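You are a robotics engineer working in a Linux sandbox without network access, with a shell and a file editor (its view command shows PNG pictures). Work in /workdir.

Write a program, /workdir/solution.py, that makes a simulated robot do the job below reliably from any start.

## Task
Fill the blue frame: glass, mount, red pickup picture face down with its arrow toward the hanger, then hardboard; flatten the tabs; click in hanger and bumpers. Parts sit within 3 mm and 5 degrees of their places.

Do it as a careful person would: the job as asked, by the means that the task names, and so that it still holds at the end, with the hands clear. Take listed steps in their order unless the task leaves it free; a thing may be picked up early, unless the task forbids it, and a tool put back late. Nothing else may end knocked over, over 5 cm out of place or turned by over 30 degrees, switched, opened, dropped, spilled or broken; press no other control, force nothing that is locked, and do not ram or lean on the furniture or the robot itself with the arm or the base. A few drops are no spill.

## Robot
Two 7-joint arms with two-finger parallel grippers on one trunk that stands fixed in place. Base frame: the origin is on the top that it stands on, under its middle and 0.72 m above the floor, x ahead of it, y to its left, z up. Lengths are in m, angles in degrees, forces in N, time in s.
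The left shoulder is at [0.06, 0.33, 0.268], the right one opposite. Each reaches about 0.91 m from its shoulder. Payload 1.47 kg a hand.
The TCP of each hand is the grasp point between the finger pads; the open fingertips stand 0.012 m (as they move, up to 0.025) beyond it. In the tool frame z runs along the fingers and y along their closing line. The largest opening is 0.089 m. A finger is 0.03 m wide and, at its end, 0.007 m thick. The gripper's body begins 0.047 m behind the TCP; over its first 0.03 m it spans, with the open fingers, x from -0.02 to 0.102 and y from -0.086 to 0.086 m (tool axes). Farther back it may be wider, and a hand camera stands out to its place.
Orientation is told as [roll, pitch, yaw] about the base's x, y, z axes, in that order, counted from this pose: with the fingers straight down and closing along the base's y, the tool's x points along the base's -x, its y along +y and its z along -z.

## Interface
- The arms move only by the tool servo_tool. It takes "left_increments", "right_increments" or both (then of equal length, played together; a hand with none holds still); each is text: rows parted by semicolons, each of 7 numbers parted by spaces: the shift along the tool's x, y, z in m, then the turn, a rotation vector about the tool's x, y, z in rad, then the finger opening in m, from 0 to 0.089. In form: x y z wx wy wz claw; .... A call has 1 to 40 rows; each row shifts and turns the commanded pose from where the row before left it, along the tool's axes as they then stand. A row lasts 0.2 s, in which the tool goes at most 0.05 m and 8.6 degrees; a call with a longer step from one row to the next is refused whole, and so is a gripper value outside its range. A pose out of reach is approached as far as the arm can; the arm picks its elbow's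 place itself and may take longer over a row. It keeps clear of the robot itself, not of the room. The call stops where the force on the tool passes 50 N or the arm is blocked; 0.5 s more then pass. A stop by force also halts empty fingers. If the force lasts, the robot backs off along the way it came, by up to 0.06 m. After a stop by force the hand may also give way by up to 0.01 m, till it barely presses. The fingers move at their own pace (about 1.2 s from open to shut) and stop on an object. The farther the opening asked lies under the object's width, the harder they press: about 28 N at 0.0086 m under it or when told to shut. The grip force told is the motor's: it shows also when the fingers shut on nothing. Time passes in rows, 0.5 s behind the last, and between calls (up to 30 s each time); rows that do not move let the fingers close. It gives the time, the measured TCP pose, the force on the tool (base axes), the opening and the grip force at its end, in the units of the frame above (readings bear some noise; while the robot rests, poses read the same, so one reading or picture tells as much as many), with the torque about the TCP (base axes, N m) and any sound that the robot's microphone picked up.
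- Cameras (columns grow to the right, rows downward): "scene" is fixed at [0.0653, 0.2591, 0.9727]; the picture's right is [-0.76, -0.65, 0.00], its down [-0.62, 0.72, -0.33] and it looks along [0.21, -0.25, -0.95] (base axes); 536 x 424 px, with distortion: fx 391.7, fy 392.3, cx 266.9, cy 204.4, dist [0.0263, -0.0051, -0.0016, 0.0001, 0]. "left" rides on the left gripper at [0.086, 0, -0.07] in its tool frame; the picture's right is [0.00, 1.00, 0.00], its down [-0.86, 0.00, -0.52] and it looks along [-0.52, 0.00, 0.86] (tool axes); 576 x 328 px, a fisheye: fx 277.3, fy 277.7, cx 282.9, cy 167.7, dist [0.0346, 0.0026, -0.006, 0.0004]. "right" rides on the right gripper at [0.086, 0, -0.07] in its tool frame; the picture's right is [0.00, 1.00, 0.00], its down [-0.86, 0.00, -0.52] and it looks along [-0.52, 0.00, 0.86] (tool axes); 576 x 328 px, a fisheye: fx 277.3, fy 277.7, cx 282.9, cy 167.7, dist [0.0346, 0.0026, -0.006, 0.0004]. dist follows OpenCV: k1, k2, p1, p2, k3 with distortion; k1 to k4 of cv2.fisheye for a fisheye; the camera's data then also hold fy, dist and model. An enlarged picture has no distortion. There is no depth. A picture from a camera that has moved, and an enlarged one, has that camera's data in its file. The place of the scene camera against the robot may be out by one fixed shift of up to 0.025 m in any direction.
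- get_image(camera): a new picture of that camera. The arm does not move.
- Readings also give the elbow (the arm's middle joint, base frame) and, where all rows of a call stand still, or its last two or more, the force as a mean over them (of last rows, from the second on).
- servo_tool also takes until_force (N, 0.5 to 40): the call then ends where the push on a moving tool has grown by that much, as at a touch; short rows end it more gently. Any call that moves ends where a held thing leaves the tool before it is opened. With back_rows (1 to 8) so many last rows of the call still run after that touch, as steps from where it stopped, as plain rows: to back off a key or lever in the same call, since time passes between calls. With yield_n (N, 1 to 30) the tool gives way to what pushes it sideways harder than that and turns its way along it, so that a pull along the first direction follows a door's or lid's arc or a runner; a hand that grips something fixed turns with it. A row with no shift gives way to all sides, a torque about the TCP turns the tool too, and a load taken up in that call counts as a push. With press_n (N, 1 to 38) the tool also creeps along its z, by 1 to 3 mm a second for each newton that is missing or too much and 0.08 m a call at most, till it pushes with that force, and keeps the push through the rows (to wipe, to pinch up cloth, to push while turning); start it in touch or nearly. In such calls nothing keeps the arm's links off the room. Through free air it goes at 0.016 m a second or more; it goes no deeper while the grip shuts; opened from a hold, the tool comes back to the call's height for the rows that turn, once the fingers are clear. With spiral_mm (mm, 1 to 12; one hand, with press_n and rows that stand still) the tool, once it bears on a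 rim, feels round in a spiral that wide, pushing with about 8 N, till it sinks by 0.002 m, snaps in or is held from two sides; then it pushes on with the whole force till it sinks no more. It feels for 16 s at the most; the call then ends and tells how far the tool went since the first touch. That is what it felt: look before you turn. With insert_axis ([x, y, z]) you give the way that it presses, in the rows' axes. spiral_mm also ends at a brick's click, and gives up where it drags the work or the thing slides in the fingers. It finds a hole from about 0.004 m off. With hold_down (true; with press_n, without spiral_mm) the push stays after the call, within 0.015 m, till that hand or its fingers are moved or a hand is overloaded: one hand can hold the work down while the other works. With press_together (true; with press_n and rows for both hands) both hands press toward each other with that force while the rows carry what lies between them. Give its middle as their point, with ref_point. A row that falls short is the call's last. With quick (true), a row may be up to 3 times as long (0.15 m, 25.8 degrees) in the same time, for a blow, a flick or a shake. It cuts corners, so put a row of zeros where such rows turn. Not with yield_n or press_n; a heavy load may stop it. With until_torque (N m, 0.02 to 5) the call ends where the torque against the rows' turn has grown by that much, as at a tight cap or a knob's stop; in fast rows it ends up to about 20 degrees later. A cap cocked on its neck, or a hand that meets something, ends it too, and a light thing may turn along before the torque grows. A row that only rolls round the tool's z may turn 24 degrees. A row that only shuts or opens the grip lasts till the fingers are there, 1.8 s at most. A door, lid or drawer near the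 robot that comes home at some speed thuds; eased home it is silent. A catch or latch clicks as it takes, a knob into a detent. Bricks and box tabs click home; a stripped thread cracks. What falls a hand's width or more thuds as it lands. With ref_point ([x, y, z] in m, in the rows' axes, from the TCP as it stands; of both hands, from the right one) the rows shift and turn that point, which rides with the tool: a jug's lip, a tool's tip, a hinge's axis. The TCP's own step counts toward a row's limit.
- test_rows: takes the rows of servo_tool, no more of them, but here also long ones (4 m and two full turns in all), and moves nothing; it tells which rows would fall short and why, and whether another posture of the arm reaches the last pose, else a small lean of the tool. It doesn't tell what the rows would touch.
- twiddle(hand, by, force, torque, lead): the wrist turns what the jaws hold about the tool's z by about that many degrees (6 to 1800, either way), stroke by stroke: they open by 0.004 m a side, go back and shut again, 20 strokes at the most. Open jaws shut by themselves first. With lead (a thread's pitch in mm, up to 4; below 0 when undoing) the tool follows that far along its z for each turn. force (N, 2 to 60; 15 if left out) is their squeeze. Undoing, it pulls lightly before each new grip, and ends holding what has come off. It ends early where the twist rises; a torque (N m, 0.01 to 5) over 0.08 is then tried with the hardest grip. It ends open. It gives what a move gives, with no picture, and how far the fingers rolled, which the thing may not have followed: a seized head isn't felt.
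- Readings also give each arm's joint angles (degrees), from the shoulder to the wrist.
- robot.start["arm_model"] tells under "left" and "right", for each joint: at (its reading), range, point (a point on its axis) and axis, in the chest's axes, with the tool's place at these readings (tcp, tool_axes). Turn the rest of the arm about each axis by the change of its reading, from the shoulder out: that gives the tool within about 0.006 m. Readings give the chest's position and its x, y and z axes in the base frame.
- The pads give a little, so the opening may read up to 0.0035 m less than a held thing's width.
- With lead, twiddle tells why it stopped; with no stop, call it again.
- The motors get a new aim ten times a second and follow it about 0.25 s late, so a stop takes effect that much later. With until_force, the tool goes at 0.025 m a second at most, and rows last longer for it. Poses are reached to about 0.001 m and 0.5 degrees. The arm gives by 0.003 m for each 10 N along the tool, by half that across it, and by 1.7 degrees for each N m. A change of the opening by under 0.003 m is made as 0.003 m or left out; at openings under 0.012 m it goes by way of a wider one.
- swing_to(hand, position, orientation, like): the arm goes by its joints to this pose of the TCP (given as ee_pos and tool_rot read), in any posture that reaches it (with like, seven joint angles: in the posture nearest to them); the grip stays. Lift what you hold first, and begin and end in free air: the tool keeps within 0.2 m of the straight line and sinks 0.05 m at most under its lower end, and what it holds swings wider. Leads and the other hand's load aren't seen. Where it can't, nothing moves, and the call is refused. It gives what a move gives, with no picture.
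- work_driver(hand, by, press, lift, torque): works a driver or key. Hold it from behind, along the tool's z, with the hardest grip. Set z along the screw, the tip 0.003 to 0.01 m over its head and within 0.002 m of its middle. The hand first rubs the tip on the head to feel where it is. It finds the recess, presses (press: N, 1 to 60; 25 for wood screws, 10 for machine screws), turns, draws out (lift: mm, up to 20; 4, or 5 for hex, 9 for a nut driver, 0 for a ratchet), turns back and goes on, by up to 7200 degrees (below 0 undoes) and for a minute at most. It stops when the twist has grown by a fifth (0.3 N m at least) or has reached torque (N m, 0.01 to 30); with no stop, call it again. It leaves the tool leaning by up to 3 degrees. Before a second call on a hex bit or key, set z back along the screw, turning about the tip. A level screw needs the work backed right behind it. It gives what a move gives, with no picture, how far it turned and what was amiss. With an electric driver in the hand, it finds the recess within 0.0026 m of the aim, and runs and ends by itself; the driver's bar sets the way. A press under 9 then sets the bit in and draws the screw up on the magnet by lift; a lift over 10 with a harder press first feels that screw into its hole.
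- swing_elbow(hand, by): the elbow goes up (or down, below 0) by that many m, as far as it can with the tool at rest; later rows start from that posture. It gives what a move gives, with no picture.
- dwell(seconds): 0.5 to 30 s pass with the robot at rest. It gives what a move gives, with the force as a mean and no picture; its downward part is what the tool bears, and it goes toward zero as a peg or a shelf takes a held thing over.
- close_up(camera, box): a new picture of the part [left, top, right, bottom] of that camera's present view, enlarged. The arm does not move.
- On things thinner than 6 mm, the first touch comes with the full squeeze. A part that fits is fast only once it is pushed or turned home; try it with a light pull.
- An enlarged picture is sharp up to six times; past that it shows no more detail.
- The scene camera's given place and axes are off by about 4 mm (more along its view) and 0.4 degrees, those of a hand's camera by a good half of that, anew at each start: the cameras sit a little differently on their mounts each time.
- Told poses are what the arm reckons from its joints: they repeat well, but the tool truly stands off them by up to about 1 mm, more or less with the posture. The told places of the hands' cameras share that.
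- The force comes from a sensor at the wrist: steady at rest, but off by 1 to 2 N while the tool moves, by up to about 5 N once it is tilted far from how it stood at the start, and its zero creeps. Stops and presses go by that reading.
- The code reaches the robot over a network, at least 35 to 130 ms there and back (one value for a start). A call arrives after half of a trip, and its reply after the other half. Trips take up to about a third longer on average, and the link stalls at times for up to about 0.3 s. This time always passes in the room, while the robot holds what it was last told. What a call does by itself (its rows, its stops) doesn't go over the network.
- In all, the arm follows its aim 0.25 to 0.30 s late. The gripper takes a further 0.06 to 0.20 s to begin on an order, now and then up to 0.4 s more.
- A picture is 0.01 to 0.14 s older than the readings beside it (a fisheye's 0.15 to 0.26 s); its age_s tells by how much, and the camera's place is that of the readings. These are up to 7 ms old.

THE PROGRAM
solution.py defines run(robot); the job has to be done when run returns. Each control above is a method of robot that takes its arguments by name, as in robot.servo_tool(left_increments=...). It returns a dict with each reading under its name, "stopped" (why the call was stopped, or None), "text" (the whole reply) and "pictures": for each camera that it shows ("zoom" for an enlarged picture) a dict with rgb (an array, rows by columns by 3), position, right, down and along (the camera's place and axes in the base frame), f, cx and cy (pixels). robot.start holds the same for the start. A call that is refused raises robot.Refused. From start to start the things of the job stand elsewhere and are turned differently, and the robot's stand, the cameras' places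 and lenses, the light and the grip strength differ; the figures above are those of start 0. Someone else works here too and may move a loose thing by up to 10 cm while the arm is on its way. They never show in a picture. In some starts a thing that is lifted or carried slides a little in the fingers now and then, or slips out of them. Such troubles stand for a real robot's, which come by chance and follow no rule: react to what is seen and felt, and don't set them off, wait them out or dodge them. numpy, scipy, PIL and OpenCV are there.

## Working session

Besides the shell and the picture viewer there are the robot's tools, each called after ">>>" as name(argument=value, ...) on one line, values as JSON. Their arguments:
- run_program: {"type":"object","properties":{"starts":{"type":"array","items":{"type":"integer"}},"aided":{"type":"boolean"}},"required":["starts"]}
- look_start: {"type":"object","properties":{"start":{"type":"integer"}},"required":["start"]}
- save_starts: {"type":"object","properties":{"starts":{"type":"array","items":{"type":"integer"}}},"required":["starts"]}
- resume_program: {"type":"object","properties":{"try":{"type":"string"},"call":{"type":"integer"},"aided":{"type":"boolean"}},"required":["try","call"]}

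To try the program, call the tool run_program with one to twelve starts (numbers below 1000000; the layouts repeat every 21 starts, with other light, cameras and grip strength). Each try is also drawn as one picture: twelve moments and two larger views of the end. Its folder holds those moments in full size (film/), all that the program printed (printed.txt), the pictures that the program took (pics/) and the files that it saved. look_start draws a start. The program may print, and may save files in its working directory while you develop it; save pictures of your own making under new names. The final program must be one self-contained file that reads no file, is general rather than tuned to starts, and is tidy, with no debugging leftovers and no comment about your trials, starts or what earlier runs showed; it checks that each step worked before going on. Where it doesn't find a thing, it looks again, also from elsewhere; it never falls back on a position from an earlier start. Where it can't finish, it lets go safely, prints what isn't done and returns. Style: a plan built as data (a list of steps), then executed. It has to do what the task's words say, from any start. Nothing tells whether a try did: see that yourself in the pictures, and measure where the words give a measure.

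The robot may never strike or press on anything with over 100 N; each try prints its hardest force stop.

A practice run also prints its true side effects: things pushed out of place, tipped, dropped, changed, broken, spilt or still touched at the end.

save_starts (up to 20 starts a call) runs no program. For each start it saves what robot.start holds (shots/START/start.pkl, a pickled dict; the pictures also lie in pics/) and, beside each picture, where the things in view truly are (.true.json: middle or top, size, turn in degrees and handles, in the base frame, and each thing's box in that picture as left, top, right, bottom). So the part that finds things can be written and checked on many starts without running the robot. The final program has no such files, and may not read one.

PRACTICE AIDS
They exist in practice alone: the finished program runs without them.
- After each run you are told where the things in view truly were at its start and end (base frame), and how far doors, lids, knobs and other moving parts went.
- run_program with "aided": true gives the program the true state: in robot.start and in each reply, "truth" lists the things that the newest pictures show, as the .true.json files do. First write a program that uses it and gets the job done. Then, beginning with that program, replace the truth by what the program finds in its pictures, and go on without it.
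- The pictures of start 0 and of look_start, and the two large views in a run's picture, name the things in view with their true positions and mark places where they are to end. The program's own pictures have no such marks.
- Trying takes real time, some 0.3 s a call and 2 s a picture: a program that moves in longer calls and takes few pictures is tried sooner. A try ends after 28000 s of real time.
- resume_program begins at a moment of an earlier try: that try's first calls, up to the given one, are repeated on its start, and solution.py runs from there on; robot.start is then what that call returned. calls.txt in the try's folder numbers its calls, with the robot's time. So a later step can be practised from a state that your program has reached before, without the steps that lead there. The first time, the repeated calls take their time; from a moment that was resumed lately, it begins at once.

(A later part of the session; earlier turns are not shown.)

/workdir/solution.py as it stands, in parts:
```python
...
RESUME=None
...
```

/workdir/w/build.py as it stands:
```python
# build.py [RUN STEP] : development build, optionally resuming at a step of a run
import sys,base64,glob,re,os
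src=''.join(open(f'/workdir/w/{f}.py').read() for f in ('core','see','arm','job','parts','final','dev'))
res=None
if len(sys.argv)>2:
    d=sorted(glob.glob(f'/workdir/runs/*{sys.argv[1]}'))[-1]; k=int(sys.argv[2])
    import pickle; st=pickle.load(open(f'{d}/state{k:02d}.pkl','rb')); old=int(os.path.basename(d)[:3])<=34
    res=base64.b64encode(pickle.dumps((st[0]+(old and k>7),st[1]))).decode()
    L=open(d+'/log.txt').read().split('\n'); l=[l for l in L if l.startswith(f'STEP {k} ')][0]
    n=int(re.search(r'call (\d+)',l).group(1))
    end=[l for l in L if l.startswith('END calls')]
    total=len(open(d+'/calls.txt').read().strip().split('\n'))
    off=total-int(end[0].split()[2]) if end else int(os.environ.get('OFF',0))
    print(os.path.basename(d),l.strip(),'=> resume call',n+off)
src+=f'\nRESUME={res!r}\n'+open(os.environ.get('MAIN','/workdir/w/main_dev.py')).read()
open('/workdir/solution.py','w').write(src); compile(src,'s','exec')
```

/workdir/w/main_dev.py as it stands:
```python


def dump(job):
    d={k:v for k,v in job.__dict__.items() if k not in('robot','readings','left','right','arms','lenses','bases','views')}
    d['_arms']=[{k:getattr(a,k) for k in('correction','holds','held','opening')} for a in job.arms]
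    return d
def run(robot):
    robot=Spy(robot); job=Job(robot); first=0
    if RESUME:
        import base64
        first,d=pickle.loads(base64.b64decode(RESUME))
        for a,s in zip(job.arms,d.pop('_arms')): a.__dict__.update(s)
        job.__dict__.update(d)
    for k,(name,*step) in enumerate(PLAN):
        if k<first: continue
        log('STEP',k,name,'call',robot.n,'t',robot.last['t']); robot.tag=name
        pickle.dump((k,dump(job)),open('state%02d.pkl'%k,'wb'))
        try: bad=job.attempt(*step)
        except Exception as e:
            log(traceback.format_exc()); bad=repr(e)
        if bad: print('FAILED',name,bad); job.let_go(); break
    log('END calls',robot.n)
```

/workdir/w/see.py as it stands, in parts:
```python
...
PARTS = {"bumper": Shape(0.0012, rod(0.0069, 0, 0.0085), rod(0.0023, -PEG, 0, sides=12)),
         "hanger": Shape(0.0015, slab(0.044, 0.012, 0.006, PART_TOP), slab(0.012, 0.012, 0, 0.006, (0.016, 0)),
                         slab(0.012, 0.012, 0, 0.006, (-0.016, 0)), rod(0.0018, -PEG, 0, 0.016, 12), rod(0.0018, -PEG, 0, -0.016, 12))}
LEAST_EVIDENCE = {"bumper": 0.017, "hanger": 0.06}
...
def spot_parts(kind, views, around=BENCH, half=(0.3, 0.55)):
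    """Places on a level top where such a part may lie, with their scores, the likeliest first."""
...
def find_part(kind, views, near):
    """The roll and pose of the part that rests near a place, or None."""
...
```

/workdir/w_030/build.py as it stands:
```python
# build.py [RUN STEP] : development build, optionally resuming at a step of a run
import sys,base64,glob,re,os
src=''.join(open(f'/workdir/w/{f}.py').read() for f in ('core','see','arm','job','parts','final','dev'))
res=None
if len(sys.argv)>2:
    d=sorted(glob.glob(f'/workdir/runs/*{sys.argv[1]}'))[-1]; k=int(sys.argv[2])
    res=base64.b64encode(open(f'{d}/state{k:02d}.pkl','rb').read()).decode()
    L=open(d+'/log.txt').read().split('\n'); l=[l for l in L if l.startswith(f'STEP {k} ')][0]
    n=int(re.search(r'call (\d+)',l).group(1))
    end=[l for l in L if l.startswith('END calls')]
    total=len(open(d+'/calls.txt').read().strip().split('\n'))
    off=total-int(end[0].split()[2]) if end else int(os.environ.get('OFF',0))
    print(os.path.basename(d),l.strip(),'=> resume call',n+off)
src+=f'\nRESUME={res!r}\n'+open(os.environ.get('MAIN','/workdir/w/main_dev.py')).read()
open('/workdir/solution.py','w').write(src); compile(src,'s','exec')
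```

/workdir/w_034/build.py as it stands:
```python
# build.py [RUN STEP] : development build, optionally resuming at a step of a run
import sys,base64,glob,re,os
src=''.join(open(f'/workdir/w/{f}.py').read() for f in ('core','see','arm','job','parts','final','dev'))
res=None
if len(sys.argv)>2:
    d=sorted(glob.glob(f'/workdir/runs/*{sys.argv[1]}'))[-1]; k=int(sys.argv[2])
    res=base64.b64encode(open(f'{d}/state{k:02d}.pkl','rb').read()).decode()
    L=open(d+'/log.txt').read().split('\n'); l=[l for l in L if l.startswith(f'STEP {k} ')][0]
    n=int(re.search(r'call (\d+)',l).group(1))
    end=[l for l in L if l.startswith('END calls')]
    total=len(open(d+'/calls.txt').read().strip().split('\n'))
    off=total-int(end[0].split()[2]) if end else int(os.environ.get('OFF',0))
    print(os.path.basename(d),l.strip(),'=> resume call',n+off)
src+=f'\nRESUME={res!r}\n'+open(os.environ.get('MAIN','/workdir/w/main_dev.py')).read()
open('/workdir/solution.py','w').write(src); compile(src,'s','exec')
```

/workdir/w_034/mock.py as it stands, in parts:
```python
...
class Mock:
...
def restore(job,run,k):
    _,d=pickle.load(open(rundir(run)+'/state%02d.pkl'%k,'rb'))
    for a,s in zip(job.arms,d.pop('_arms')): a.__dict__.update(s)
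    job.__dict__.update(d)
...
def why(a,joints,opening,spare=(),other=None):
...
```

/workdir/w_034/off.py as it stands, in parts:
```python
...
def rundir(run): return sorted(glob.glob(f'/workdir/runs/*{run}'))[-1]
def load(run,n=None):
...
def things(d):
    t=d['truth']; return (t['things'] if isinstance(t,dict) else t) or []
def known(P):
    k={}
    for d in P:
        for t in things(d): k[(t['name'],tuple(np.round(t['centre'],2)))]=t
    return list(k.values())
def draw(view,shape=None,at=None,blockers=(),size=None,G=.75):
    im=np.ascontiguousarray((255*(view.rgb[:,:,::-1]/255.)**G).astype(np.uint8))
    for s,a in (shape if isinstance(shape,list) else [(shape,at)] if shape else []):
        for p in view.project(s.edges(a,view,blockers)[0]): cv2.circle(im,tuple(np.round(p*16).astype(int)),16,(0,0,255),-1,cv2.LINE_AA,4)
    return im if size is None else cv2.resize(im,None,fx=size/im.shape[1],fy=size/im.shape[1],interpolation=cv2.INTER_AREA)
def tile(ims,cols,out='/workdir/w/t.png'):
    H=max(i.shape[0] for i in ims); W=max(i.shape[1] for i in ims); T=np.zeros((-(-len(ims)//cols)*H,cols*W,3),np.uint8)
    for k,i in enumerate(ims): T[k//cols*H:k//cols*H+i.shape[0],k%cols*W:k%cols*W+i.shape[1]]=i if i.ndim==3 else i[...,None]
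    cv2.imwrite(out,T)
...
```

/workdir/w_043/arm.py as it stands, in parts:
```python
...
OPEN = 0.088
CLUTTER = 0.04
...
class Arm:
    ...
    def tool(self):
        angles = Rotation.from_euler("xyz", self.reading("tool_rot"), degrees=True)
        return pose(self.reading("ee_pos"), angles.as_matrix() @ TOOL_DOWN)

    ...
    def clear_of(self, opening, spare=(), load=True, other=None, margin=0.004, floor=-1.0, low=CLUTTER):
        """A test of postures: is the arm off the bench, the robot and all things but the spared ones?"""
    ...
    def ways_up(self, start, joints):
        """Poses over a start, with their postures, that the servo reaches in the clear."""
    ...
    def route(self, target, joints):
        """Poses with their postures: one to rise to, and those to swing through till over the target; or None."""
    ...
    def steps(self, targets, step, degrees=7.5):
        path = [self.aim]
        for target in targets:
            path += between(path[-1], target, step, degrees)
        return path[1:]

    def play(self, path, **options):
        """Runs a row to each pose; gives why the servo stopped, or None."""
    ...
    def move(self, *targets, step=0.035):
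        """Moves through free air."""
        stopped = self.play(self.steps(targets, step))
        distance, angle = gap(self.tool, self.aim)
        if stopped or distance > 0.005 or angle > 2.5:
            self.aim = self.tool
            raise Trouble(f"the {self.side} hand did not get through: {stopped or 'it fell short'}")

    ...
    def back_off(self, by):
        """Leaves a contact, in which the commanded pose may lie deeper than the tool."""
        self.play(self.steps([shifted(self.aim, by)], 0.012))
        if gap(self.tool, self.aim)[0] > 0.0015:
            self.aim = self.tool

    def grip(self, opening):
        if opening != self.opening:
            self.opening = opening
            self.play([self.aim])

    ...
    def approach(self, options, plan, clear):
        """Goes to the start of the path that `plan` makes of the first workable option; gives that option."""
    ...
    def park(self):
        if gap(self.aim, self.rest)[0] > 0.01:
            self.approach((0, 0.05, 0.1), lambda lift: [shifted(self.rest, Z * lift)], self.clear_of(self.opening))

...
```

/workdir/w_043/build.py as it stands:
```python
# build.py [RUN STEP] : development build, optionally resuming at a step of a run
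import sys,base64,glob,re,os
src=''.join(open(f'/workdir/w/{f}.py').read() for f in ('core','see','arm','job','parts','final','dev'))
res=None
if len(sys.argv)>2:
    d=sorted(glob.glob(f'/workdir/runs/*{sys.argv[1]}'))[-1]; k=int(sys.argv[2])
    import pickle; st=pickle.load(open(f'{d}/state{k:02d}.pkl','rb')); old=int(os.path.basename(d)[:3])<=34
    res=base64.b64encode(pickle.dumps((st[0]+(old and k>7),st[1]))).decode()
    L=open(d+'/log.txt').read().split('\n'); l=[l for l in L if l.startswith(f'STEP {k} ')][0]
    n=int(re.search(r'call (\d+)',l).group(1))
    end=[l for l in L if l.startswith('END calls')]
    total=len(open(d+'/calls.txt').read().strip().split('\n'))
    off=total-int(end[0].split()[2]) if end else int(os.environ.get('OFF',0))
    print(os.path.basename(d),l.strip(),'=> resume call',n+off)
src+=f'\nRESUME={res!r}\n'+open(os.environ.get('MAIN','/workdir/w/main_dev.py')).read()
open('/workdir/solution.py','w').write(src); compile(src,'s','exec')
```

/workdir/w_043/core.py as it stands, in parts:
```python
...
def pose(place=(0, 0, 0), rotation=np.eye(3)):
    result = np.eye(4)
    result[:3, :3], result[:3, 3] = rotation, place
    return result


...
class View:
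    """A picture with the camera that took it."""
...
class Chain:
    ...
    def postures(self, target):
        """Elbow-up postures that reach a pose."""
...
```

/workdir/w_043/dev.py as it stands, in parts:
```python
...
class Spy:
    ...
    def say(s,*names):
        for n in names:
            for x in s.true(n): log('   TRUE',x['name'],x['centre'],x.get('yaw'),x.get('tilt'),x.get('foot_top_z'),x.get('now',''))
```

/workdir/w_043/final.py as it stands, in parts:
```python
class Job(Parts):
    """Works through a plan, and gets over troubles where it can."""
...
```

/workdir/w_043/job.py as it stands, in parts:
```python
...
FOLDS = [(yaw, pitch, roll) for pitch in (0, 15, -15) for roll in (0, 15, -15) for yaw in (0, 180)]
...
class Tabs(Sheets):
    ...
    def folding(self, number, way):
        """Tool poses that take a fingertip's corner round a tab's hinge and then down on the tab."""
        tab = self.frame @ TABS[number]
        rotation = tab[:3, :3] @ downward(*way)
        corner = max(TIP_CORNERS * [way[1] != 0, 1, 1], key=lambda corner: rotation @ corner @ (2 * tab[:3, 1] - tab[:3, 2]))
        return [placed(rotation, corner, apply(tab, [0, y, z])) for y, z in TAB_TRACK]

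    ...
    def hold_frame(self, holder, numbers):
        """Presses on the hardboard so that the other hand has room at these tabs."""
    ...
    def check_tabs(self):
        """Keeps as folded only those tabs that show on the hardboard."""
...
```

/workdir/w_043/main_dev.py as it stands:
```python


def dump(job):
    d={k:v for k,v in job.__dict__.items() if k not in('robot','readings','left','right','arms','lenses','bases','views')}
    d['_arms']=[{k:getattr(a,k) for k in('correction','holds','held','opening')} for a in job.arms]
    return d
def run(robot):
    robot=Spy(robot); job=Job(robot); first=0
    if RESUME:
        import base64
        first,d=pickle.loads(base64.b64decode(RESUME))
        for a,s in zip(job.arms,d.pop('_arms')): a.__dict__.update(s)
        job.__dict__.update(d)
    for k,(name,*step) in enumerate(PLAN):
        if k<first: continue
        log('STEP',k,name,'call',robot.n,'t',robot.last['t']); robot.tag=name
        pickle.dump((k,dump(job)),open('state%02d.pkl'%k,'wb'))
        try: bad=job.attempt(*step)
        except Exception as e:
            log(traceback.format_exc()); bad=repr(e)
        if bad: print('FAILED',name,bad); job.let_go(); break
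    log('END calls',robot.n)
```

View /workdir/w/t.png

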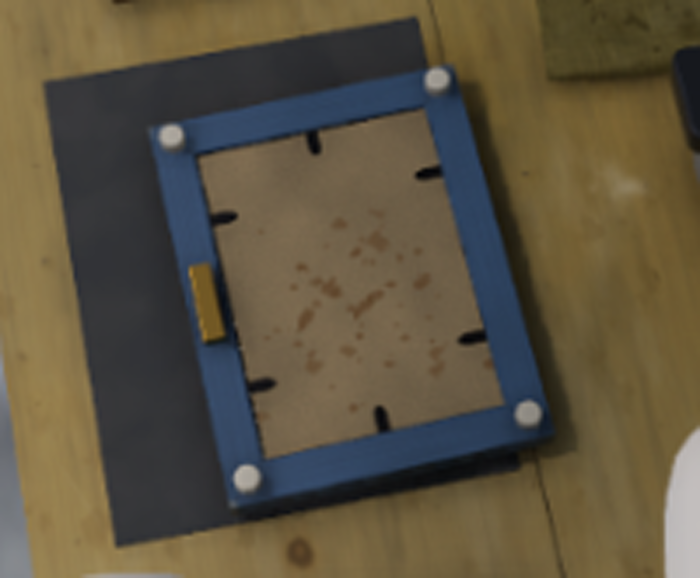

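```bash
cd /workdir && cat > w/z2.py <<'E'
exec(open('/workdir/w/off.py').read())
def log(*a): print(*a)
run='043_start124'
P=load(run,[331,335,339])
_,d=pickle.load(open(rundir(run)+'/state11.pkl','rb'))
cor=dict(zip(('left','right'),[a['correction'] for a in d['_arms']]))
views=[View(p['pic'],cor[p['camera']]) for p in P]
for t in known(P): print(t['name'],t['centre'],t.get('yaw'),t.get('tilt'))
near=np.array([.216,-.3,0])
print([(np.round(s[0]*1000),round(float(s[1]),2)) for s in spot_parts('hanger',views,pose(near),(.035,.035))])
LEAST_EVIDENCE['hanger']=0
r,at=find_part('hanger',views,near)
tile([draw(v,PARTS['hanger'],at,size=420) for v in views],3)
E
python w/z2.py
```

```text
blue frame [0.264, 0.059, 0.011] 3.0 0
glass pane [0.265, 0.059, 0.011] 3.0 180
window mount [0.264, 0.059, 0.013] 3.0 180
red pickup picture [0.265, 0.059, 0.014] 3.0 180
small hardboard back [0.263, 0.059, 0.016] 3.0 180
wall bumper [0.297, -0.141, 0.008] 12.0 0
wall bumper [0.287, -0.337, 0.008] 87.0 0
wall bumper [0.413, -0.155, 0.008] -22.0 0
wall bumper [0.412, -0.279, 0.008] 132.0 0
brass hanger [0.206, -0.301, 0.006] 19.0 90
scrap tray [0.29, -0.5, 0.013] 90.0 0
rag [0.005, -0.14, 0.002] None None
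near left steel tab [0.217, -0.003, 0.019] None None
near right steel tab [0.317, 0.002, 0.019] None None
left steel tab [0.18, 0.054, 0.019] None None
large picture frame [-0.005, -0.6, 0.008] -87.0 0
grey frame glass [-0.005, -0.6, 0.007] -87.0 0
spotted backing board [-0.005, -0.6, 0.005] -87.0 0
[(array([ 224., -298.,    0.]), 0.16)]
FOUND hanger 90 [ 217.33 -296.31    5.51] 18 {0: 23, 90: 48, 180: 22}
```

View /workdir/w/t.png

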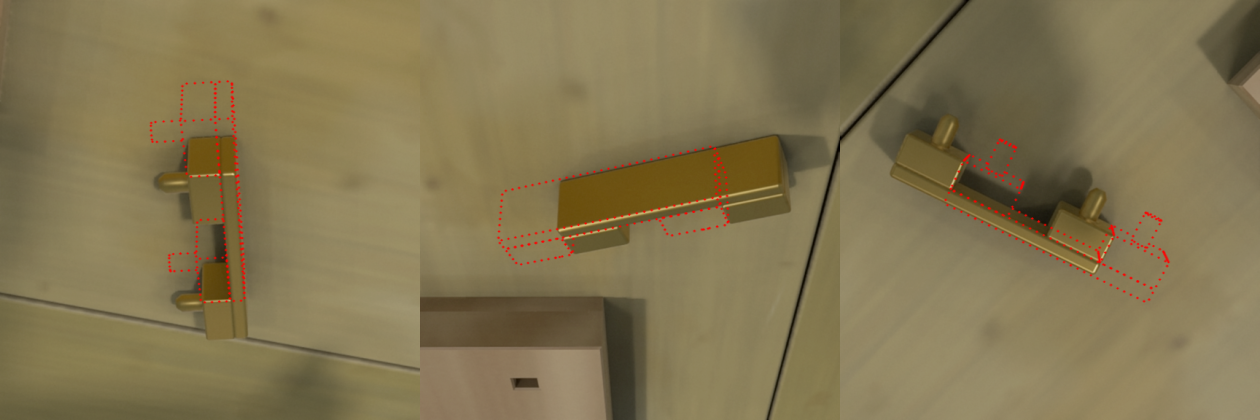

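```bash
cd /workdir && for d in runs/04[0-3]_*; do s=${d##*start}; echo "$(basename $d) L$((s%21)) $(grep -m1 '^SPOTS hanger' $d/log.txt | cut -c14-120) | $(grep -m1 '^FOUND hanger' $d/log.txt | cut -c14-120)"; done | sort -k2,2V
```

```text
040_start0 L0  | 
041_start0 L0  | 
042_start84 L0 [([397, -165, 0], 0.12), ([8, -140, 0], 0.04), ([-30, -98, 0], 0.04)] | 90 [ 390.9  -159.52    6.56] -6 {0: 49, 90: 122, 180: 61}
043_start105 L0 [([397, -165, 0], 0.15), ([152, -485, 0], 0.05), ([8, -138, 0], 0.05)] | 90 [ 390.87 -158.46    5.98] -6 {0: 60, 90: 127, 180: 75}
042_start85 L1 [([127, 64, 0], 0.29), ([309, 164, 0], 0.06), ([-30, -100, 0], 0.06)] | 90 [116.07  64.68   6.72] 112 {0: 55, 90: 117, 180: 55}
042_start86 L2 [([256, -348, 0], 0.16), ([-30, -98, 0], 0.05), ([7, -139, 0], 0.04)] | 90 [ 252.28 -339.41    6.21] -45 {0: 80, 90: 123, 180: 82}
043_start108 L3 [([135, -258, 0], 0.18), ([309, 169, 0], 0.06), ([10, -141, 0], 0.05)] | 90 [ 124.95 -254.18    6.51] 106 {0: 27, 90: 97, 180: 31}
042_start88 L4 [([184, -154, 0], 0.19), ([-27, -102, 0], 0.07), ([308, 172, 0], 0.06)] | 90 [ 177.41 -150.08    5.92] 9 {0: 51, 90: 133, 180: 59}
042_start89 L5 [([257, -332, 0], 0.15), ([-30, -103, 0], 0.06), ([306, 168, 0], 0.06)] | 90 [ 256.28 -324.9     6.31] -58 {0: 66, 90: 126, 180: 74}
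043_start111 L6 [([127, -6, 0], 0.19), ([177, -102, 0], 0.07), ([307, 163, 0], 0.06)] | 90 [132.72  -0.26   5.66] -109 {0: 57, 90: 127, 180: 73}
043_start112 L7 [([373, -311, 0], 0.09), ([307, 171, 0], 0.05), ([11, -138, 0], 0.05)] | 90 [ 373.13 -302.17    6.2 ] -53 {0: 59, 90: 130, 180: 67}
043_start113 L8 [([165, -222, 0], 0.14), ([156, -487, 0], 0.05), ([7, -139, 0], 0.04)] | 90 [ 170.23 -225.7     5.84] -127 {0: 83, 90: 140, 180: 104}
043_start114 L9 [([392, -166, 0], 0.16), ([-30, -98, 0], 0.05), ([5, -194, 0], 0.05)] | 90 [ 396.36 -177.22    6.15] -116 {0: 66, 90: 136, 180: 82}
043_start115 L10 [([161, -228, 0], 0.13), ([15, -143, 0], 0.05), ([-30, -96, 0], 0.04)] | 90 [ 149.69 -235.28    5.45] 82 {0: 65, 90: 83, 180: 58}
042_start95 L11 [([250, -248, 0], 0.16), ([-30, -104, 0], 0.06), ([309, 166, 0], 0.06)] | 0 [ 254.96 -249.77   14.3 ] 139 {0: 106, 90: 55, 180: 57}
042_start96 L12 [([381, -174, 0], 0.13), ([11, -141, 0], 0.05), ([-30, -107, 0], 0.04)] | 90 [ 371.87 -173.21    5.26] 149 {0: 61, 90: 128, 180: 72}
043_start117 L12 [([380, -173, 0], 0.15), ([-29, -99, 0], 0.06), ([157, -485, 0], 0.04)] | 90 [ 370.94 -173.91    6.94] 149 {0: 59, 90: 122, 180: 59}
042_start97 L13 [([398, -262, 0], 0.1), ([-30, -101, 0], 0.08), ([11, -140, 0], 0.06)] | 90 [ 390.52 -266.85    5.36] -180 {0: 87, 90: 135, 180: 96}
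042_start98 L14 [([395, -167, 0], 0.17), ([-30, -100, 0], 0.07), ([308, 170, 0], 0.06)] | 90 [ 389.49 -171.94    6.71] 73 {0: 78, 90: 122, 180: 68}
042_start100 L16 [([417, 9, 0], 0.17), ([-30, -99, 0], 0.07), ([308, 169, 0], 0.06)] | 90 [421.96   3.21   6.62] -104 {0: 67, 90: 128, 180: 79}
043_start121 L16  | 
042_start101 L17 [([137, -36, 0], 0.13), ([-30, -99, 0], 0.07), ([308, 170, 0], 0.06)] | 90 [119.8  -45.08   6.47] -173 {0: 53, 90: 125, 180: 78}
043_start122 L17 [([135, -38, 0], 0.11), ([310, 170, 0], 0.06), ([-30, -99, 0], 0.05)] | 90 [120.25 -44.34   5.68] -173 {0: 71, 90: 131, 180: 83}
042_start102 L18 [([412, -187, 0], 0.12), ([-30, -99, 0], 0.07), ([72, 2, 0], 0.05)] | 90 [ 404.79 -191.8     5.85] -179 {0: 52, 90: 122, 180: 73}
043_start124 L19 [([216, -300, 0], 0.14), ([-30, -100, 0], 0.06), ([12, -141, 0], 0.05)] | 90 [ 217.33 -296.31    5.51] 18 {0: 23, 90: 48, 180: 22}
043_start125 L20 [([404, -174, 0], 0.14), ([307, 168, 0], 0.05), ([10, -139, 0], 0.05)] | 90 [ 409.8  -170.08    6.55] -100 {0: 58, 90: 130, 180: 68}
```

```bash
cd /workdir && cat > w/z3.py <<'E'
exec(open('/workdir/w/mock.py').read())
run='043_start124'
st=pickle.load(open(rundir(run)+'/start.pkl','rb'))
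p=load(run,[463])[0]
job=Job(Mock(st,p['read'])); restore(job,run,11)
a=job.right; a.aim=a.tool
print(a.joints, why(a,a.joints,OPEN), job.things.keys())
for k in range(4):
    far=a.clear_of(a.opening,margin=0.012,floor=CLUTTER)
    outs=list(a.ways_up(a.aim,a.joints))
    print(k,[(np.round(o[0][:3,3]*1000),far(o[1]),why(a,o[1],OPEN)) for o in outs])
    q=a.chain.postures(a.rest)[0]
    print(a.route(a.rest,q) is not None)
    a.back_off(-0.04*a.aim[:3,2])
E
python w/z3.py; sed -n '449,460p' runs/043_start124/log.txt | cut -c1-150
```

```text
[  83.5  -37.6   -0.6  170.    13.9   57.4 -135.5] {} dict_keys(['frame', 'slot for glass', 'slot for mount', 'slot for picture', 'slot for hardboard', 'loose bumper 0', 'loose bumper 1', 'loose bumper 2', 'loose bumper 3', 'loose hanger 0'])
0 [(array([  44., -123.,  106.]), np.True_, {}), (array([  44., -123.,  146.]), np.True_, {'side': -1000.0})]
False
1 [(array([  53., -117.,  145.]), np.False_, {'body': -2.7, 'side': -1000.0}), (array([  53., -117.,  185.]), np.False_, {'body': -2.9, 'side': -1000.0}), (array([  53., -117.,  245.]), np.False_, {'body': -2.9, 'side': -1000.0}), (array([  53., -117.,  325.]), np.False_, {'body': -2.9, 'side': -1000.0}), (array([  53., -117.,  425.]), np.False_, {'body': -2.9})]
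False
2 [(array([  62., -112.,  183.]), np.False_, {'body': -3.9, 'side': -1000.0}), (array([  62., -112.,  223.]), np.False_, {'body': -4.1, 'side': -1000.0}), (array([  62., -112.,  283.]), np.False_, {'body': -4.1, 'side': -1000.0}), (array([  62., -112.,  363.]), np.False_, {'body': -4.1, 'side': -1000.0}), (array([  62., -112.,  463.]), np.False_, {'body': -4.1})]
False
3 [(array([  71., -107.,  222.]), np.False_, {'body': -0.5, 'side': -1000.0}), (array([  71., -107.,  262.]), np.False_, {'body': -0.6, 'side': -1000.0}), (array([  71., -107.,  322.]), np.False_, {'body': -0.6, 'side': -1000.0}), (array([  71., -107.,  402.]), np.False_, {'body': -0.6}), (array([  71., -107.,  502.]), np.False_, {'body': -0.6})]
False
#408 719 sw r [ 216.9 -342.8  104.3] [  0 -30  90] F [ 0.6  0.1 -0.9] w 88.4 q [-36 -46  -3 176  23  70  40]   
#409 723 sw r [ -74.2 -143.3   93. ] [   0   30 -135] F [ 0.   0.5 -0.7] w 88.4 q [137 -32  14 172 -29  50 124]   
#410 727 sw r [ -41.5 -228.2  152.1] [  0 -15 -45] F [ 0.3  1.  -0.5] w 88.4 q [133 -55   2 169   2  81  -2]   
#412 728 se r [ -41.5 -228.5  112.3] [  0 -15 -45] F [ 0.2  1.2 -0.6] w 88.4 q [132 -51   3 174   2  72  -2]   
#413 pic right [221, 77, 335, 190] click in the hanger
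#414 730 se r [ -74.8 -195.1  200.8] [  0 -15 -45] F [ 0.4  1.  -0.6] w 88.4 q [132 -44   3 156   2  83  -2]   
#415 731 sw r [   0.3 -190.   139.2] [   0  -30 -135] F [ 1.1  0.7 -0.9] w 88.4 q [ 83 -44   2 168  20  81  31]   
#417 732 se r [  -0.  -210.5  104.4] [   0  -30 -135] F [ 1.2  0.7 -0.7] w 88.4 q [ 82 -45   2 175  20  76  29]   
#418 pic right [221, 76, 335, 190] click in the hanger
#419 738 sw r [ -38.3 -185.5  141.4] [ 0 15 90] F [ 0.6  0.9 -0.5] w 88.4 q [ 116  -47    0  168    7   73 -157]   
#421 739 se r [ -30.1 -202.2  105.9] [ 0 15 90] F [ 0.7  0.7 -0.7] w 88.4 q [ 116  -49    0  175    7   68 -157]   
#422 pic right [221, 76, 336, 191] click in the hanger
```

```bash
cd /workdir && sed -n '222,240p;276,282p;309,324p;337,357p;370,401p' runs/043_start117/log.txt | grep -v " pic " | sed 's/insert_axis.*//' | cut -c1-150; python - <<'E'
import pickle,glob
d='/workdir/runs/043_start117'
for f in sorted(glob.glob(d+'/p[0-9]*.pkl')):
    p=pickle.load(open(f,'rb')); t=p.get('truth')
    if not t: continue
    t=t['things'] if isinstance(t,dict) else t
    x=[(a['centre'],a.get('yaw')) for a in t if 'blue frame' in a['name']]
    if x and 150<int(f[-7:-4])<430: print(f[-8:],x)
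E
```

```text
#197 343 se r [255.2  84.3 224.1] [  0  20 180] F [-1.   0.4 -0.1] w 0.0 q [ 70  -6   2 127 -23  55  86]   
#198 349 sw r [295.9  45.3  92.7] [20  0  0] F [-0.9 -0.1  0.1] w 0.0 q [  65    1   -8  146   35   19 -155]   
#200 350 se r [296.3  46.1  55.2] [20  0  0] F [-0.9 -0.1  0.1] w 0.0 q [  64    8   -4  145   48   14 -167]   
#201 352 se r [295.7  45.7  41.8] [20  0  0] F [-0.7 -0.2  0.7] w 0.0 q [  62   11   -2  144   53   13 -171] {'until_force': 3.0} TOUCH 
#202 354 se r [295.9  45.9  40.1] [20  0  0] F [ -8.5 -10.   28.7] w 0.0 q [  62   11   -1  144   56   12 -173] {'press_n': 28, '
#203 357 sw l [415.5  84.5  76.7] [15  0 90] F [0.2 0.6 0.1] w 0.0 q [ 30  15   2 123   9  55 -64]   
#205 358 se l [415.6  84.4  51.5] [15  0 90] F [0.1 0.7 0.3] w 0.0 q [ 30  18   2 124   9  51 -65]   
#206 362 se l [382.6  83.8  52.4] [15  0 90] F [0.2 0.6 0.4] w 0.0 q [ 31  14   3 130  10  49 -63]   
#207 363 se l [383.5  84.2  51.7] [15  0 90] F [0.5 0.4 0.3] w 0.0 q [ 30  14   3 130  10  49 -63] {'until_force': 3.0} TOUCH 
#208 364 se l [384.1  84.1  48.6] [15  0 90] F [0.1 1.  4.7] w 0.0 q [ 30  14   3 130  10  48 -63]   
#209 365 se l [383.4  83.7  45.1] [15  0 90] F [-1.3  0.7  7.4] w 0.0 q [ 30  15   3 130  10  48 -63]   
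#210 366 se l [383.1  84.1  43. ] [15  0 90] F [-2.4  1.1 10. ] w 0.0 q [ 30  15   3 130  10  47 -63]   
#211 367 se l [383.2  84.1  42.8] [15  0 90] F [-4.3  2.5 16.1] w 0.0 q [ 30  15   3 130  10  47 -63]   
#212 368 se l [383.3  84.1  42.7] [15  0 90] F [-5.3  3.2 18.8] w 0.0 q [ 30  15   3 130  10  48 -63]   
#213 369 se l [381.9  85.3  51.9] [15  0 90] F [0.1 0.5 0. ] w 0.0 q [ 30  14   3 131  10  49 -63]   
#214 371 se l [382.   85.4  43.7] [15  0 90] F [0.3 0.7 0.5] w 0.0 q [ 30  15   4 131  10  47 -63] {'until_force': 2.5} TOUCH 
TAB 2 (0, 0, 15) 20 -1.0 [-6.  -7.6 26.7]
#215 372 se l [383.6  84.8  52.1] [15  0 90] F [ 0.3  0.7 -0.1] w 0.0 q [ 30  14   4 130  10  49 -64]   
#216 372 se l [383.   84.8  76. ] [15  0 90] F [0.1 0.3 0. ] w 0.0 q [ 30  11   4 130  10  53 -63]   
#252 426 sw r [ 429.9 -379.6  330.1] [  0   0 180] F [-0.6  0.5  0.1] w 88.0 q [ -7 -21   0 121   0  80  -7]   
#253 428 se r [ 429.8 -379.7  330.2] [  0   0 180] F [-0.6  0.2  0. ] w 0.0 q [ -7 -21   0 121   0  80  -7]   
#254 430 sw l [298.2 125.6  93. ] [  20    0 -180] F [ 0.   0.4 -0.4] w 0.0 q [ 35 -22   0 167  37  28   3]   
#256 431 se l [298.9 125.3  55.9] [  20    0 -180] F [-0.2  0.3  0. ] w 0.0 q [ 42 -12  -3 166  50  20  -8]   
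#257 433 se l [298.8 125.5  41.8] [  20    0 -180] F [0.1 0.3 0.6] w 0.0 q [ 44  -8  -4 165  57  18 -15] {'until_force': 3.0} TOUCH 
#258 435 se l [299.  125.5  40.3] [ 20   0 180] F [-7.9  7.3 28.2] w 0.0 q [ 44  -8  -5 165  59  18 -16] {'press_n': 28, '
#259 438 sw r [247.8  -2.2  78.3] [0 0 0] F [-0.6  0.3  0. ] w 0.0 q [  54   -2    7  147    1   35 -121]   
#286 472 se r [347.8  31.   54.5] [0 0 0] F [-0.6  0.4  0. ] w 0.0 q [  46   15    6  130   -3   35 -127]   
#287 473 se r [347.6  31.4  79. ] [0 0 0] F [-0.6  0.3 -0.3] w 0.0 q [  45   12    6  130   -2   39 -127]   
#288 476 sw r [225.9  -1.5 225.2] [ 15  15 -90] F [-0.8 -0.1  0.2] w 0.0 q [ 74 -34  -7 154 -19  41  -9]   
#290 478 se r [177.5  89.6  77.2] [ 15  15 -90] F [-0.9  0.1  0.2] w 0.0 q [ 67   3   7 148 -44  15  27]   
#292 479 se r [178.1  89.3  52.5] [ 15  15 -90] F [-1.   0.1  0.1] w 0.0 q [ 67   8   4 146 -56  12  37]   
#293 483 se r [202.9  89.5  51.3] [ 14  15 -89] F [-12.7   0.8  -0.9] w 0.0 q [ 64   9   4 146 -52  10  29]   
#294 484 se r [202.1  89.4  51.7] [ 14  15 -89] F [-3.4 -0.9  2.3] w 0.0 q [ 64   9   4 146 -52  10  29] {'until_force': 3.0} TOUCH 
#295 485 se r [201.3  90.5  49.1] [ 14  15 -89] F [-4.9 -1.5  6.3] w 0.0 q [ 64   9   4 145 -54  10  31]   
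#296 486 se r [200.3  90.5  47.4] [ 14  15 -89] F [-6.4 -3.8 13.1] w 0.0 q [ 64  10   4 145 -54  10  32]   
#297 487 se r [200.3  90.5  47.3] [ 14  15 -89] F [-6.8 -6.  18.9] w 0.0 q [ 64  10   4 145 -55  10  32]   
#298 488 se r [203.3  89.3  50.7] [ 14  15 -89] F [-13.5   0.3  -0.6] w 0.0 q [ 62   9   5 146 -50  10  26]   
#299 489 se r [202.8  89.1  51.2] [ 14  15 -89] F [-3.2 -1.   2.7] w 0.0 q [ 62   9   6 146 -50  10  26] {'until_force': 2.5} TOUCH 
TAB 5 (0, 15, 15) 20 5.4 [-1.3  3.6 27.4]
#300 490 se r [203.8  89.2  50.9] [ 14  15 -89] F [-12.4  -0.8  -0.3] w 0.0 q [ 63   9   4 146 -53  10  30]   
TROUBLE the right hand did not get through: it fell short call 300 ['flatten_tabs', 'fold_tab', 'move']
#301 491 se l [298.3 139.6  68.3] [  20    0 -180] F [-0.1  0.4  0.1] w 0.0 q [ 37 -18  -3 168  43  23  -5]   
TABS [2.09, 1.53, 1.52, 1.66, 2.04, 0.09]
#313 511 sw r [ 429.8 -379.8  329.9] [   0    0 -180] F [-0.8  0.3 -0.2] w 88.4 q [ -7 -21   0 121   0  80  -8]   
#314 513 se r [ 430.  -379.4  329.8] [   0    0 -180] F [-0.7  0.3 -0.1] w 0.0 q [ -7 -21   0 121   0  80  -8]   
#315 515 sw l [309.3 124.5  93. ] [  20    0 -180] F [-0.2  0.4 -0.2] w 0.0 q [ 33 -20   1 165  37  28   3]   
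#317 516 se l [310.8 124.   55.3] [  20    0 -180] F [-0.2  0.5 -0.1] w 0.0 q [ 39 -10  -2 164  50  20  -9]   
#318 518 se l [310.6 124.1  41.2] [  20    0 -180] F [0.  0.8 1.4] w 0.0 q [ 41  -6  -2 163  56  18 -15] {'until_force': 3.0} TOUCH 
#319 520 se l [312.  123.5  39.5] [  20    0 -180] F [-6.3  3.7 27.8] w 0.0 q [ 41  -5  -2 163  59  18 -17] {'press_n': 28, '
#320 523 sw r [235.7  -3.8 224.6] [ 15  15 -89] F [-0.9  0.2 -0.1] w 0.0 q [ 72 -34  -7 154 -17  40 -12]   
#322 525 se r [189.3  88.4  77.2] [ 15  15 -89] F [-0.9  0.2  0.2] w 0.0 q [ 64   3   7 148 -44  14  24]   
#324 526 se r [189.2  87.8  52.2] [ 15  15 -89] F [-1.   0.1  0. ] w 0.0 q [ 65   8   5 146 -56  11  35]   
#325 530 se r [214.5  87.9  51.2] [ 14  15 -89] F [-12.   -0.4  -0.4] w 0.0 q [ 61   9   5 145 -52  10  27]   
#326 531 se r [213.9  87.5  51.7] [ 14  15 -89] F [-3.1 -1.1  2.6] w 0.0 q [ 61   9   5 146 -52  10  27] {'until_force': 3.0} TOUCH 
#327 532 se r [213.   88.4  48.8] [ 14  15 -89] F [-4.5 -1.5  6.3] w 0.0 q [ 62  10   4 145 -54   9  29]   
#328 533 se r [212.2  88.8  48.2] [ 14  15 -89] F [-7.3 -5.1 16. ] w 0.0 q [ 62  10   4 145 -54   9  29]   
#329 534 se r [212.2  88.8  48.1] [ 14  15 -89] F [-7.4 -6.3 18.9] w 0.0 q [ 62  10   4 145 -54   9  29]   
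#330 535 se r [214.9  88.2  50.5] [ 14  15 -88] F [-13.3  -0.6  -0.4] w 0.0 q [ 60   9   6 146 -50   9  24]   
#331 536 se r [214.5  87.9  51.3] [ 14  15 -88] F [-3.3 -1.3  2.4] w 0.0 q [ 60   9   6 146 -50   9  24] {'until_force': 2.5} TOUCH 
TAB 5 (0, 15, 15) 20 5.5 [-1.7  3.  27. ]
#332 536 se r [215.7  88.1  51.2] [ 15  15 -89] F [-12.6  -0.9  -0.5] w 0.0 q [ 61   9   5 145 -53  10  28]   
TROUBLE the right hand did not get through: it fell short call 332 ['flatten_tabs', 'fold_tab', 'move']
#333 538 se l [310.3 137.9  67.9] [ 20   0 180] F [-0.3  0.5  0.3] w 0.0 q [ 35 -15  -2 166  44  24  -6]   
TABS [2.1, 1.53, 1.53, 1.66, 2.02, 0.1]
#345 559 sw r [ 429.9 -379.7  330. ] [  0   0 180] F [-0.8  0.4 -0.3] w 88.4 q [ -7 -20  -1 121   0  80  -7]   
#346 561 se r [ 429.9 -379.6  329.9] [  0   0 180] F [-0.8  0.5 -0.5] w 0.0 q [ -7 -20  -1 121   0  80  -7]   
#347 563 sw l [321.8 125.7  93. ] [ 20   0 180] F [-0.1  0.4 -0.2] w 0.0 q [ 33 -17   0 163  37  28   0]   
#349 564 se l [323.2 125.4  55. ] [ 20   0 180] F [-0.1  0.5  0.1] w 0.0 q [ 38  -8  -2 162  50  21 -11]   
#350 566 se l [323.1 125.7  41.2] [ 20   0 180] F [0.3 0.3 0.9] w 0.0 q [ 39  -5  -3 161  56  19 -17] {'until_force': 3.0} TOUCH 
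#351 568 se l [323.6 125.5  39.4] [ 20   0 180] F [-6.7  5.  27.8] w 0.0 q [ 39  -4  -3 161  58  19 -18] {'press_n': 28, '
#352 571 sw r [246.3  -9.5 223.3] [ 15   0 -88] F [-1.   0.4  0.1] w 0.0 q [ 70 -24  -3 143 -18  56 -15]   
#354 573 se r [201.1  83.3  75.9] [ 15   0 -88] F [-1.1  0.3  0.4] w 0.0 q [ 71   7   4 138 -28  34   6]   
#356 574 se r [201.3  82.8  50.6] [ 15   0 -88] F [-1.   0.5  0.1] w 0.0 q [ 71  11   4 138 -31  30  10]   
#357 578 se r [227.3  84.   50.8] [ 14   0 -88] F [-11.9  -0.5   0.3] w 0.0 q [ 68  12   3 137 -30  29   4]   
#358 579 se r [227.8  84.   51. ] [ 14   0 -88] F [-2.3 -0.1  1. ] w 0.0 q [ 68  12   3 137 -30  29   4] {'until_force': 3.0} TOUCH 
#359 580 se r [226.9  85.2  48.7] [ 14   0 -88] F [-4.2 -1.6  6.5] w 0.0 q [ 68  12   3 137 -30  29   5]   
#360 581 se r [225.9  86.1  46.6] [ 15   0 -88] F [-5.6 -0.9  9.6] w 0.0 q [ 68  13   3 137 -31  28   6]   
#361 582 se r [225.6  86.5  45.5] [ 15   0 -88] F [-7.2 -2.6 13.2] w 0.0 q [ 69  13   3 137 -31  28   6]   
#362 583 se r [225.6  86.7  45.2] [ 15   0 -88] F [-7.6 -4.5 17. ] w 0.0 q [ 69  13   3 137 -31  28   6]   
#363 584 se r [225.6  86.8  45.2] [ 15   0 -88] F [-7.7 -5.6 19.4] w 0.0 q [ 69  13   3 136 -31  29   6]   
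#364 584 se r [230.1  84.8  51.7] [ 14   0 -87] F [-7.6  1.   0.6] w 0.0 q [ 67  12   3 137 -29  29   3]   
#365 586 se r [230.4  84.7  51.8] [ 14   0 -87] F [-1.9  0.   1.1] w 0.0 q [ 67  12   3 137 -29  29   3] {'until_force': 2.5} TOUCH 
TAB 5 (0, 0, 15) 20 7.5 [-1.   3.9 26.4]
#366 586 se r [230.6  84.7  51.7] [ 15   0 -88] F [-6.7  0.3  0.9] w 0.0 q [ 68  12   3 136 -30  30   5]   
#367 587 se r [230.5  84.6  51.9] [ 15   0 -88] F [-2.2  0.   1.2] w 0.0 q [ 68  12   3 136 -30  30   5] {'until_force': 3.0} TOUCH 
#368 589 se r [230.2  86.3  47.7] [ 15   0 -88] F [-4.4 -2.2 11.9] w 0.0 q [ 68  13   3 136 -31  29   6]   
#369 591 se r [231.4  86.7  44.9] [ 15   0 -88] F [-3.  -6.5 22.7] w 0.0 q [ 68  13   3 136 -32  29   7]   
#370 592 se r [231.4  86.5  44.2] [ 15   0 -88] F [ -4.6 -11.5  31.7] w 0.0 q [ 68  13   3 136 -32  29   7]   
#371 593 se r [231.4  86.5  44.1] [ 15   0 -88] F [ -4.8 -12.7  34.5] w 0.0 q [ 68  13   3 136 -32  29   7]   
#372 593 se r [231.4  86.5  44.1] [ 15   0 -88] F [ -5.1 -13.6  36.8] w 0.0 q [ 68  13   3 136 -32  29   7]   
#373 595 se r [234.3  83.8  51.7] [ 15   0 -88] F [-0.8  0.2 -0.2] w 0.0 q [ 67  12   3 136 -30  30   5]   
#374 596 se r [234.5  84.1  46.7] [ 15   0 -88] F [-1.   0.2  0.3] w 0.0 q [ 67  13   3 136 -31  29   5] {'until_force': 2.5} TOUCH 
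TAB 5 (0, 0, 15) 38 2.3 [-0.7  3.7 28.5]
#375 597 se r [234.3  83.7  52.3] [ 15   0 -88] F [-1.   0.5  0. ] w 0.0 q [ 67  12   3 137 -31  30   6]   
#376 598 se r [233.9  83.8  75.5] [ 15   0 -88] F [-1.   0.2  0. ] w 0.0 q [ 67   8   4 136 -28  33   3]   
p154.pkl [([0.295, 0.084, 0.011], 0.0)]
p158.pkl [([0.295, 0.084, 0.011], 0.0)]
p166.pkl [([0.295, 0.084, 0.011], 0.0)]
p196.pkl [([0.295, 0.084, 0.011], 0.0)]
p251.pkl [([0.298, 0.087, 0.011], 0.0)]
p306.pkl [([0.31, 0.086, 0.011], 1.0)]
p310.pkl [([0.31, 0.086, 0.011], 1.0)]
p312.pkl [([0.31, 0.086, 0.011], 1.0)]
p338.pkl [([0.321, 0.087, 0.011], 2.0)]
p342.pkl [([0.321, 0.087, 0.011], 2.0)]
p344.pkl [([0.321, 0.087, 0.011], 2.0)]
p381.pkl [([0.325, 0.086, 0.011], 2.0)]
p385.pkl [([0.325, 0.086, 0.011], 2.0)]
p388.pkl [([0.325, 0.086, 0.011], 2.0)]
p390.pkl [([0.325, 0.086, 0.011], 2.0)]
p418.pkl [([0.328, 0.085, 0.011], 2.0)]
p420.pkl [([0.328, 0.085, 0.011], 2.0)]
p422.pkl [([0.328, 0.085, 0.011], 2.0)]
p424.pkl [([0.328, 0.085, 0.011], 2.0)]
p428.pkl [([0.328, 0.085, 0.011], 2.0)]
```

```bash
cd /workdir && sed -n '427,446p' runs/043_start117/log.txt | grep -v " pic " | sed 's/insert_axis.*//' | cut -c1-130; python - <<'E'
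# frame drift per tab half in all recent runs
import pickle,glob,re,numpy as np
for d in sorted(glob.glob('/workdir/runs/04[23]_*'),key=lambda d:int(d.split('start')[1])%21):
    L=open(d+'/log.txt').read().split('\n')
    ns=[int(L[i-1].split()[0][1:]) for i,l in enumerate(L) if l.startswith('TABS')]
    out=[]
    for n in ns:
        t=pickle.load(open(d+'/p%03d.pkl'%n,'rb')).get('truth'); t=t['things'] if isinstance(t,dict) else t
        out+=[np.r_[np.array(a['centre'][:2])*1000,a['yaw']] for a in t or [] if 'blue frame' in a['name']]
    print(d[-12:],'L%d'%(int(d.split('start')[1])%21),[np.round(o-out[0]).astype(int).tolist() for o in out[1:]], np.round(out[0]) if out else '',[re.sub(r' 20 .*','',l[4:]) for l in L if l.startswith('TAB ') and '(0, 0, 0)' not in l and '(180, 0, 0)' not in l])
E
```

```text
#391 623 sw r [ 429.8 -380.1  330.4] [  0   0 180] F [-0.7  0.4  0. ] w 88.0 q [ -7 -21  -1 121   0  80  -8]   
#392 625 se r [ 429.9 -379.6  330.1] [   0    0 -180] F [-0.8  0.3 -0.1] w 0.0 q [ -7 -21  -1 121   0  80  -7]   
#393 627 sw l [326.5 124.3  92.5] [ 20   0 180] F [0.  0.2 0.2] w 0.0 q [ 31 -16   1 162  38  29   0]   
#395 628 se l [327.5 123.9  55.4] [ 20   0 180] F [-0.1  0.1  0. ] w 0.0 q [ 35  -7   0 161  49  22 -11]   
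#396 630 se l [326.8 123.8  41.2] [ 20   0 180] F [-0.5  0.3  1.4] w 0.0 q [ 36  -4  -1 160  56  20 -16] {'until_force': 3.0} TOUC
#397 632 se l [328.1 123.4  39.8] [ 20   0 180] F [-7.1  4.1 27. ] w 0.0 q [ 37  -3  -1 160  57  20 -18] {'press_n': 28, '
#398 634 sw r [249.5 -11.2 223.5] [ 15   0 -88] F [-0.9  0.6 -0.2] w 0.0 q [ 69 -24  -3 143 -18  55 -16]   
#400 636 se r [204.4  81.8  76.3] [ 15   0 -88] F [-0.9  0.3 -0.1] w 0.0 q [ 70   7   5 138 -28  34   6]   
#402 638 se r [204.9  81.5  51.1] [ 15   0 -88] F [-1.   0.3 -0.1] w 0.0 q [ 70  10   4 139 -31  30   9]   
#403 641 se r [237.8  82.3  51.9] [ 15   0 -88] F [-0.8  0.5 -0.2] w 0.0 q [ 67  12   3 137 -31  29   5]   
#404 643 se r [237.6  82.5  47.2] [ 15   0 -88] F [-1.   0.4  0.1] w 0.0 q [ 67  13   3 137 -31  28   5] {'until_force': 3.0} TOUC
#405 644 se r [238.   82.5  46.2] [ 15   0 -88] F [-2.6 -4.   9.9] w 0.0 q [ 67  13   2 137 -32  28   6]   
#406 645 se r [238.4  82.8  45.1] [ 15   0 -88] F [-2.8 -5.2 13.2] w 0.0 q [ 67  13   2 137 -32  28   6]   
#407 646 se r [238.9  82.7  44.5] [ 15   0 -88] F [-2.2 -5.6 15.8] w 0.0 q [ 67  13   2 137 -32  28   6]   
#408 647 se r [238.8  83.   43.7] [ 15   0 -88] F [-2.5 -6.5 17.5] w 0.0 q [ 67  13   2 137 -32  28   6]   
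#409 647 se r [238.9  83.1  43.4] [ 15   0 -88] F [-2.7 -6.7 18.2] w 0.0 q [ 67  13   2 136 -32  28   6]   
#410 648 se r [238.   82.6  51.2] [ 15   0 -88] F [-1.2  0.4 -0.2] w 0.0 q [ 67  12   3 137 -31  29   5]   
#411 650 se r [238.   82.6  44.5] [ 15   0 -88] F [-1.1  0.2  0.8] w 0.0 q [ 67  13   3 137 -32  28   6] {'until_force': 2.5} TOUC
TAB 5 (0, 0, 15) 20 0.2 [-3.1  2.7 26.2]
#412 651 se r [237.9  82.6  51.8] [ 15   0 -88] F [-1.2  0.5  0. ] w 0.0 q [ 67  12   3 137 -31  29   5]   
/042_start84 L0 [[2, 2, 0], [8, -1, 1]] [300.  76. 178.] ['2 (0, -15, 0)', '5 (0, -15, 0)']
043_start105 L0 [[2, 2, 0], [7, 0, 0]] [300.  75. 179.] ['2 (0, -15, 0)', '5 (0, -15, 0)']
/042_start85 L1 [[1, 1, 1], [3, 0, 0]] [291.  15.  90.] []
/042_start86 L2 [[1, 1, 0], [3, 0, 0]] [262.  29. 111.] ['3 (0, 0, 15)']
043_start108 L3 [[1, 2, 0]] [295.  10.  90.] []
/042_start88 L4 [[2, 2, 0], [4, 0, 0]] [294.  10.  90.] []
/042_start89 L5 [[2, 2, -1], [4, 0, 0]] [ 265.   26. -179.] ['5 (180, -15, 0)', '2 (180, -15, 0)']
043_start111 L6 [[2, 2, 0], [3, 0, 0]] [294.  10.  90.] []
043_start112 L7 [[1, 2, 0]] [253.  31.  92.] []
043_start113 L8 [[1, 1, 0], [3, -1, -1]] [257.  42. 108.] ['3 (0, 0, 15)']
043_start114 L9 [[3, 2, 1], [6, 0, 0]] [323.  50. -88.] []
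043_start115 L10 [[2, 2, 0], [4, 1, 0]] [296.  61. 168.] ['5 (0, 0, 15)']
/042_start95 L11 [[6, 2, 0], [10, -2, -1]] [333. -37. -89.] []
043_start117 L12 [[3, 3, 0], [15, 2, 1], [15, 2, 1], [26, 3, 2], [26, 3, 2], [30, 2, 2], [30, 2, 2], [30, 2, 2], [33, 1, 2]] [295.  84.   0.] ['2 (0, 0, 15)', '5 (0, 15, 15)', '5 (0, 15, 15)', '5 (0, 0, 15)', '5 (0, 0, 15) 38 2.3 [-0.7  3.7 28.5]', '5 (0, 0, 15)']
/042_start96 L12 [[2, 3, 0], [5, 1, 0]] [296.  85.   0.] ['2 (0, 0, 15)', '5 (0, 15, 15)']
/042_start97 L13 [[2, 1, 0], [3, 0, 0]] [287.   2. 136.] ['0 (0, 0, 15)', '3 (0, 0, 15)']
/042_start98 L14 [[1, 2, -1], [3, -1, 0]] [229.   3.  97.] []
042_start100 L16 [[1, 2, 0], [3, 0, 0]] [295.  10.  90.] []
043_start121 L16 []  []
043_start122 L17 [[2, 2, 0], [4, 0, 0]] [295.  10.  90.] []
042_start101 L17 [[2, 1, 0], [4, 0, 0]] [294.  10.  90.] []
042_start102 L18 [[2, 2, 0], [5, 0, -1]] [290.  59. -91.] []
043_start124 L19 [[2, 3, 0], [4, 1, 0]] [260.  58.   3.] ['2 (180, -15, 0)', '5 (0, 15, 0)']
043_start125 L20 [[1, 1, 0], [4, -1, 0]] [316.  21. -79.] []
```

```bash
cd /workdir && cat > w/x4.py <<'E'
def run(robot):
    import base64
    robot=Spy(robot,verbose=False); job=Job(robot)
    first,d=pickle.loads(base64.b64decode(RESUME))
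    for a,s in zip(job.arms,d.pop('_arms')): a.__dict__.update(s)
    job.__dict__.update(d)
    arm=job.right; H=job.left
    def both(tag): log(tag,'t',job.readings['t'],'push',arm.tool[:3,3]*1000,arm.force,'lag',(arm.aim-arm.tool)[:3,3]*1000,'| hold',H.tool[:3,3]*1000,H.force)
    job.check_tabs(); robot.say('frame'); arm.park(); arm.grip(0.0)
    job.hold_frame(H,[5]); both('held')
    way=arm.approach(FOLDS, lambda way: job.folding(5, way), arm.clear_of(0.0, spare=["frame"]))
    _, start, *track, flat, away = job.folding(5, way)
    arm.move(start, step=0.012); both('start %s'%(way,))
    for p in arm.steps(track,0.003):
        arm.play([p]); both('track')
    arm.back_off(Z*0.03); both('off')
    H.back_off(Z*0.06)
    job.check_tabs(); robot.say('frame','left steel')
E
MAIN=w/x4.py python w/build.py 043_start117 10
```

```text
043_start117 STEP 10 flatten the tabs call 193 t 336.0 => resume call 193
```

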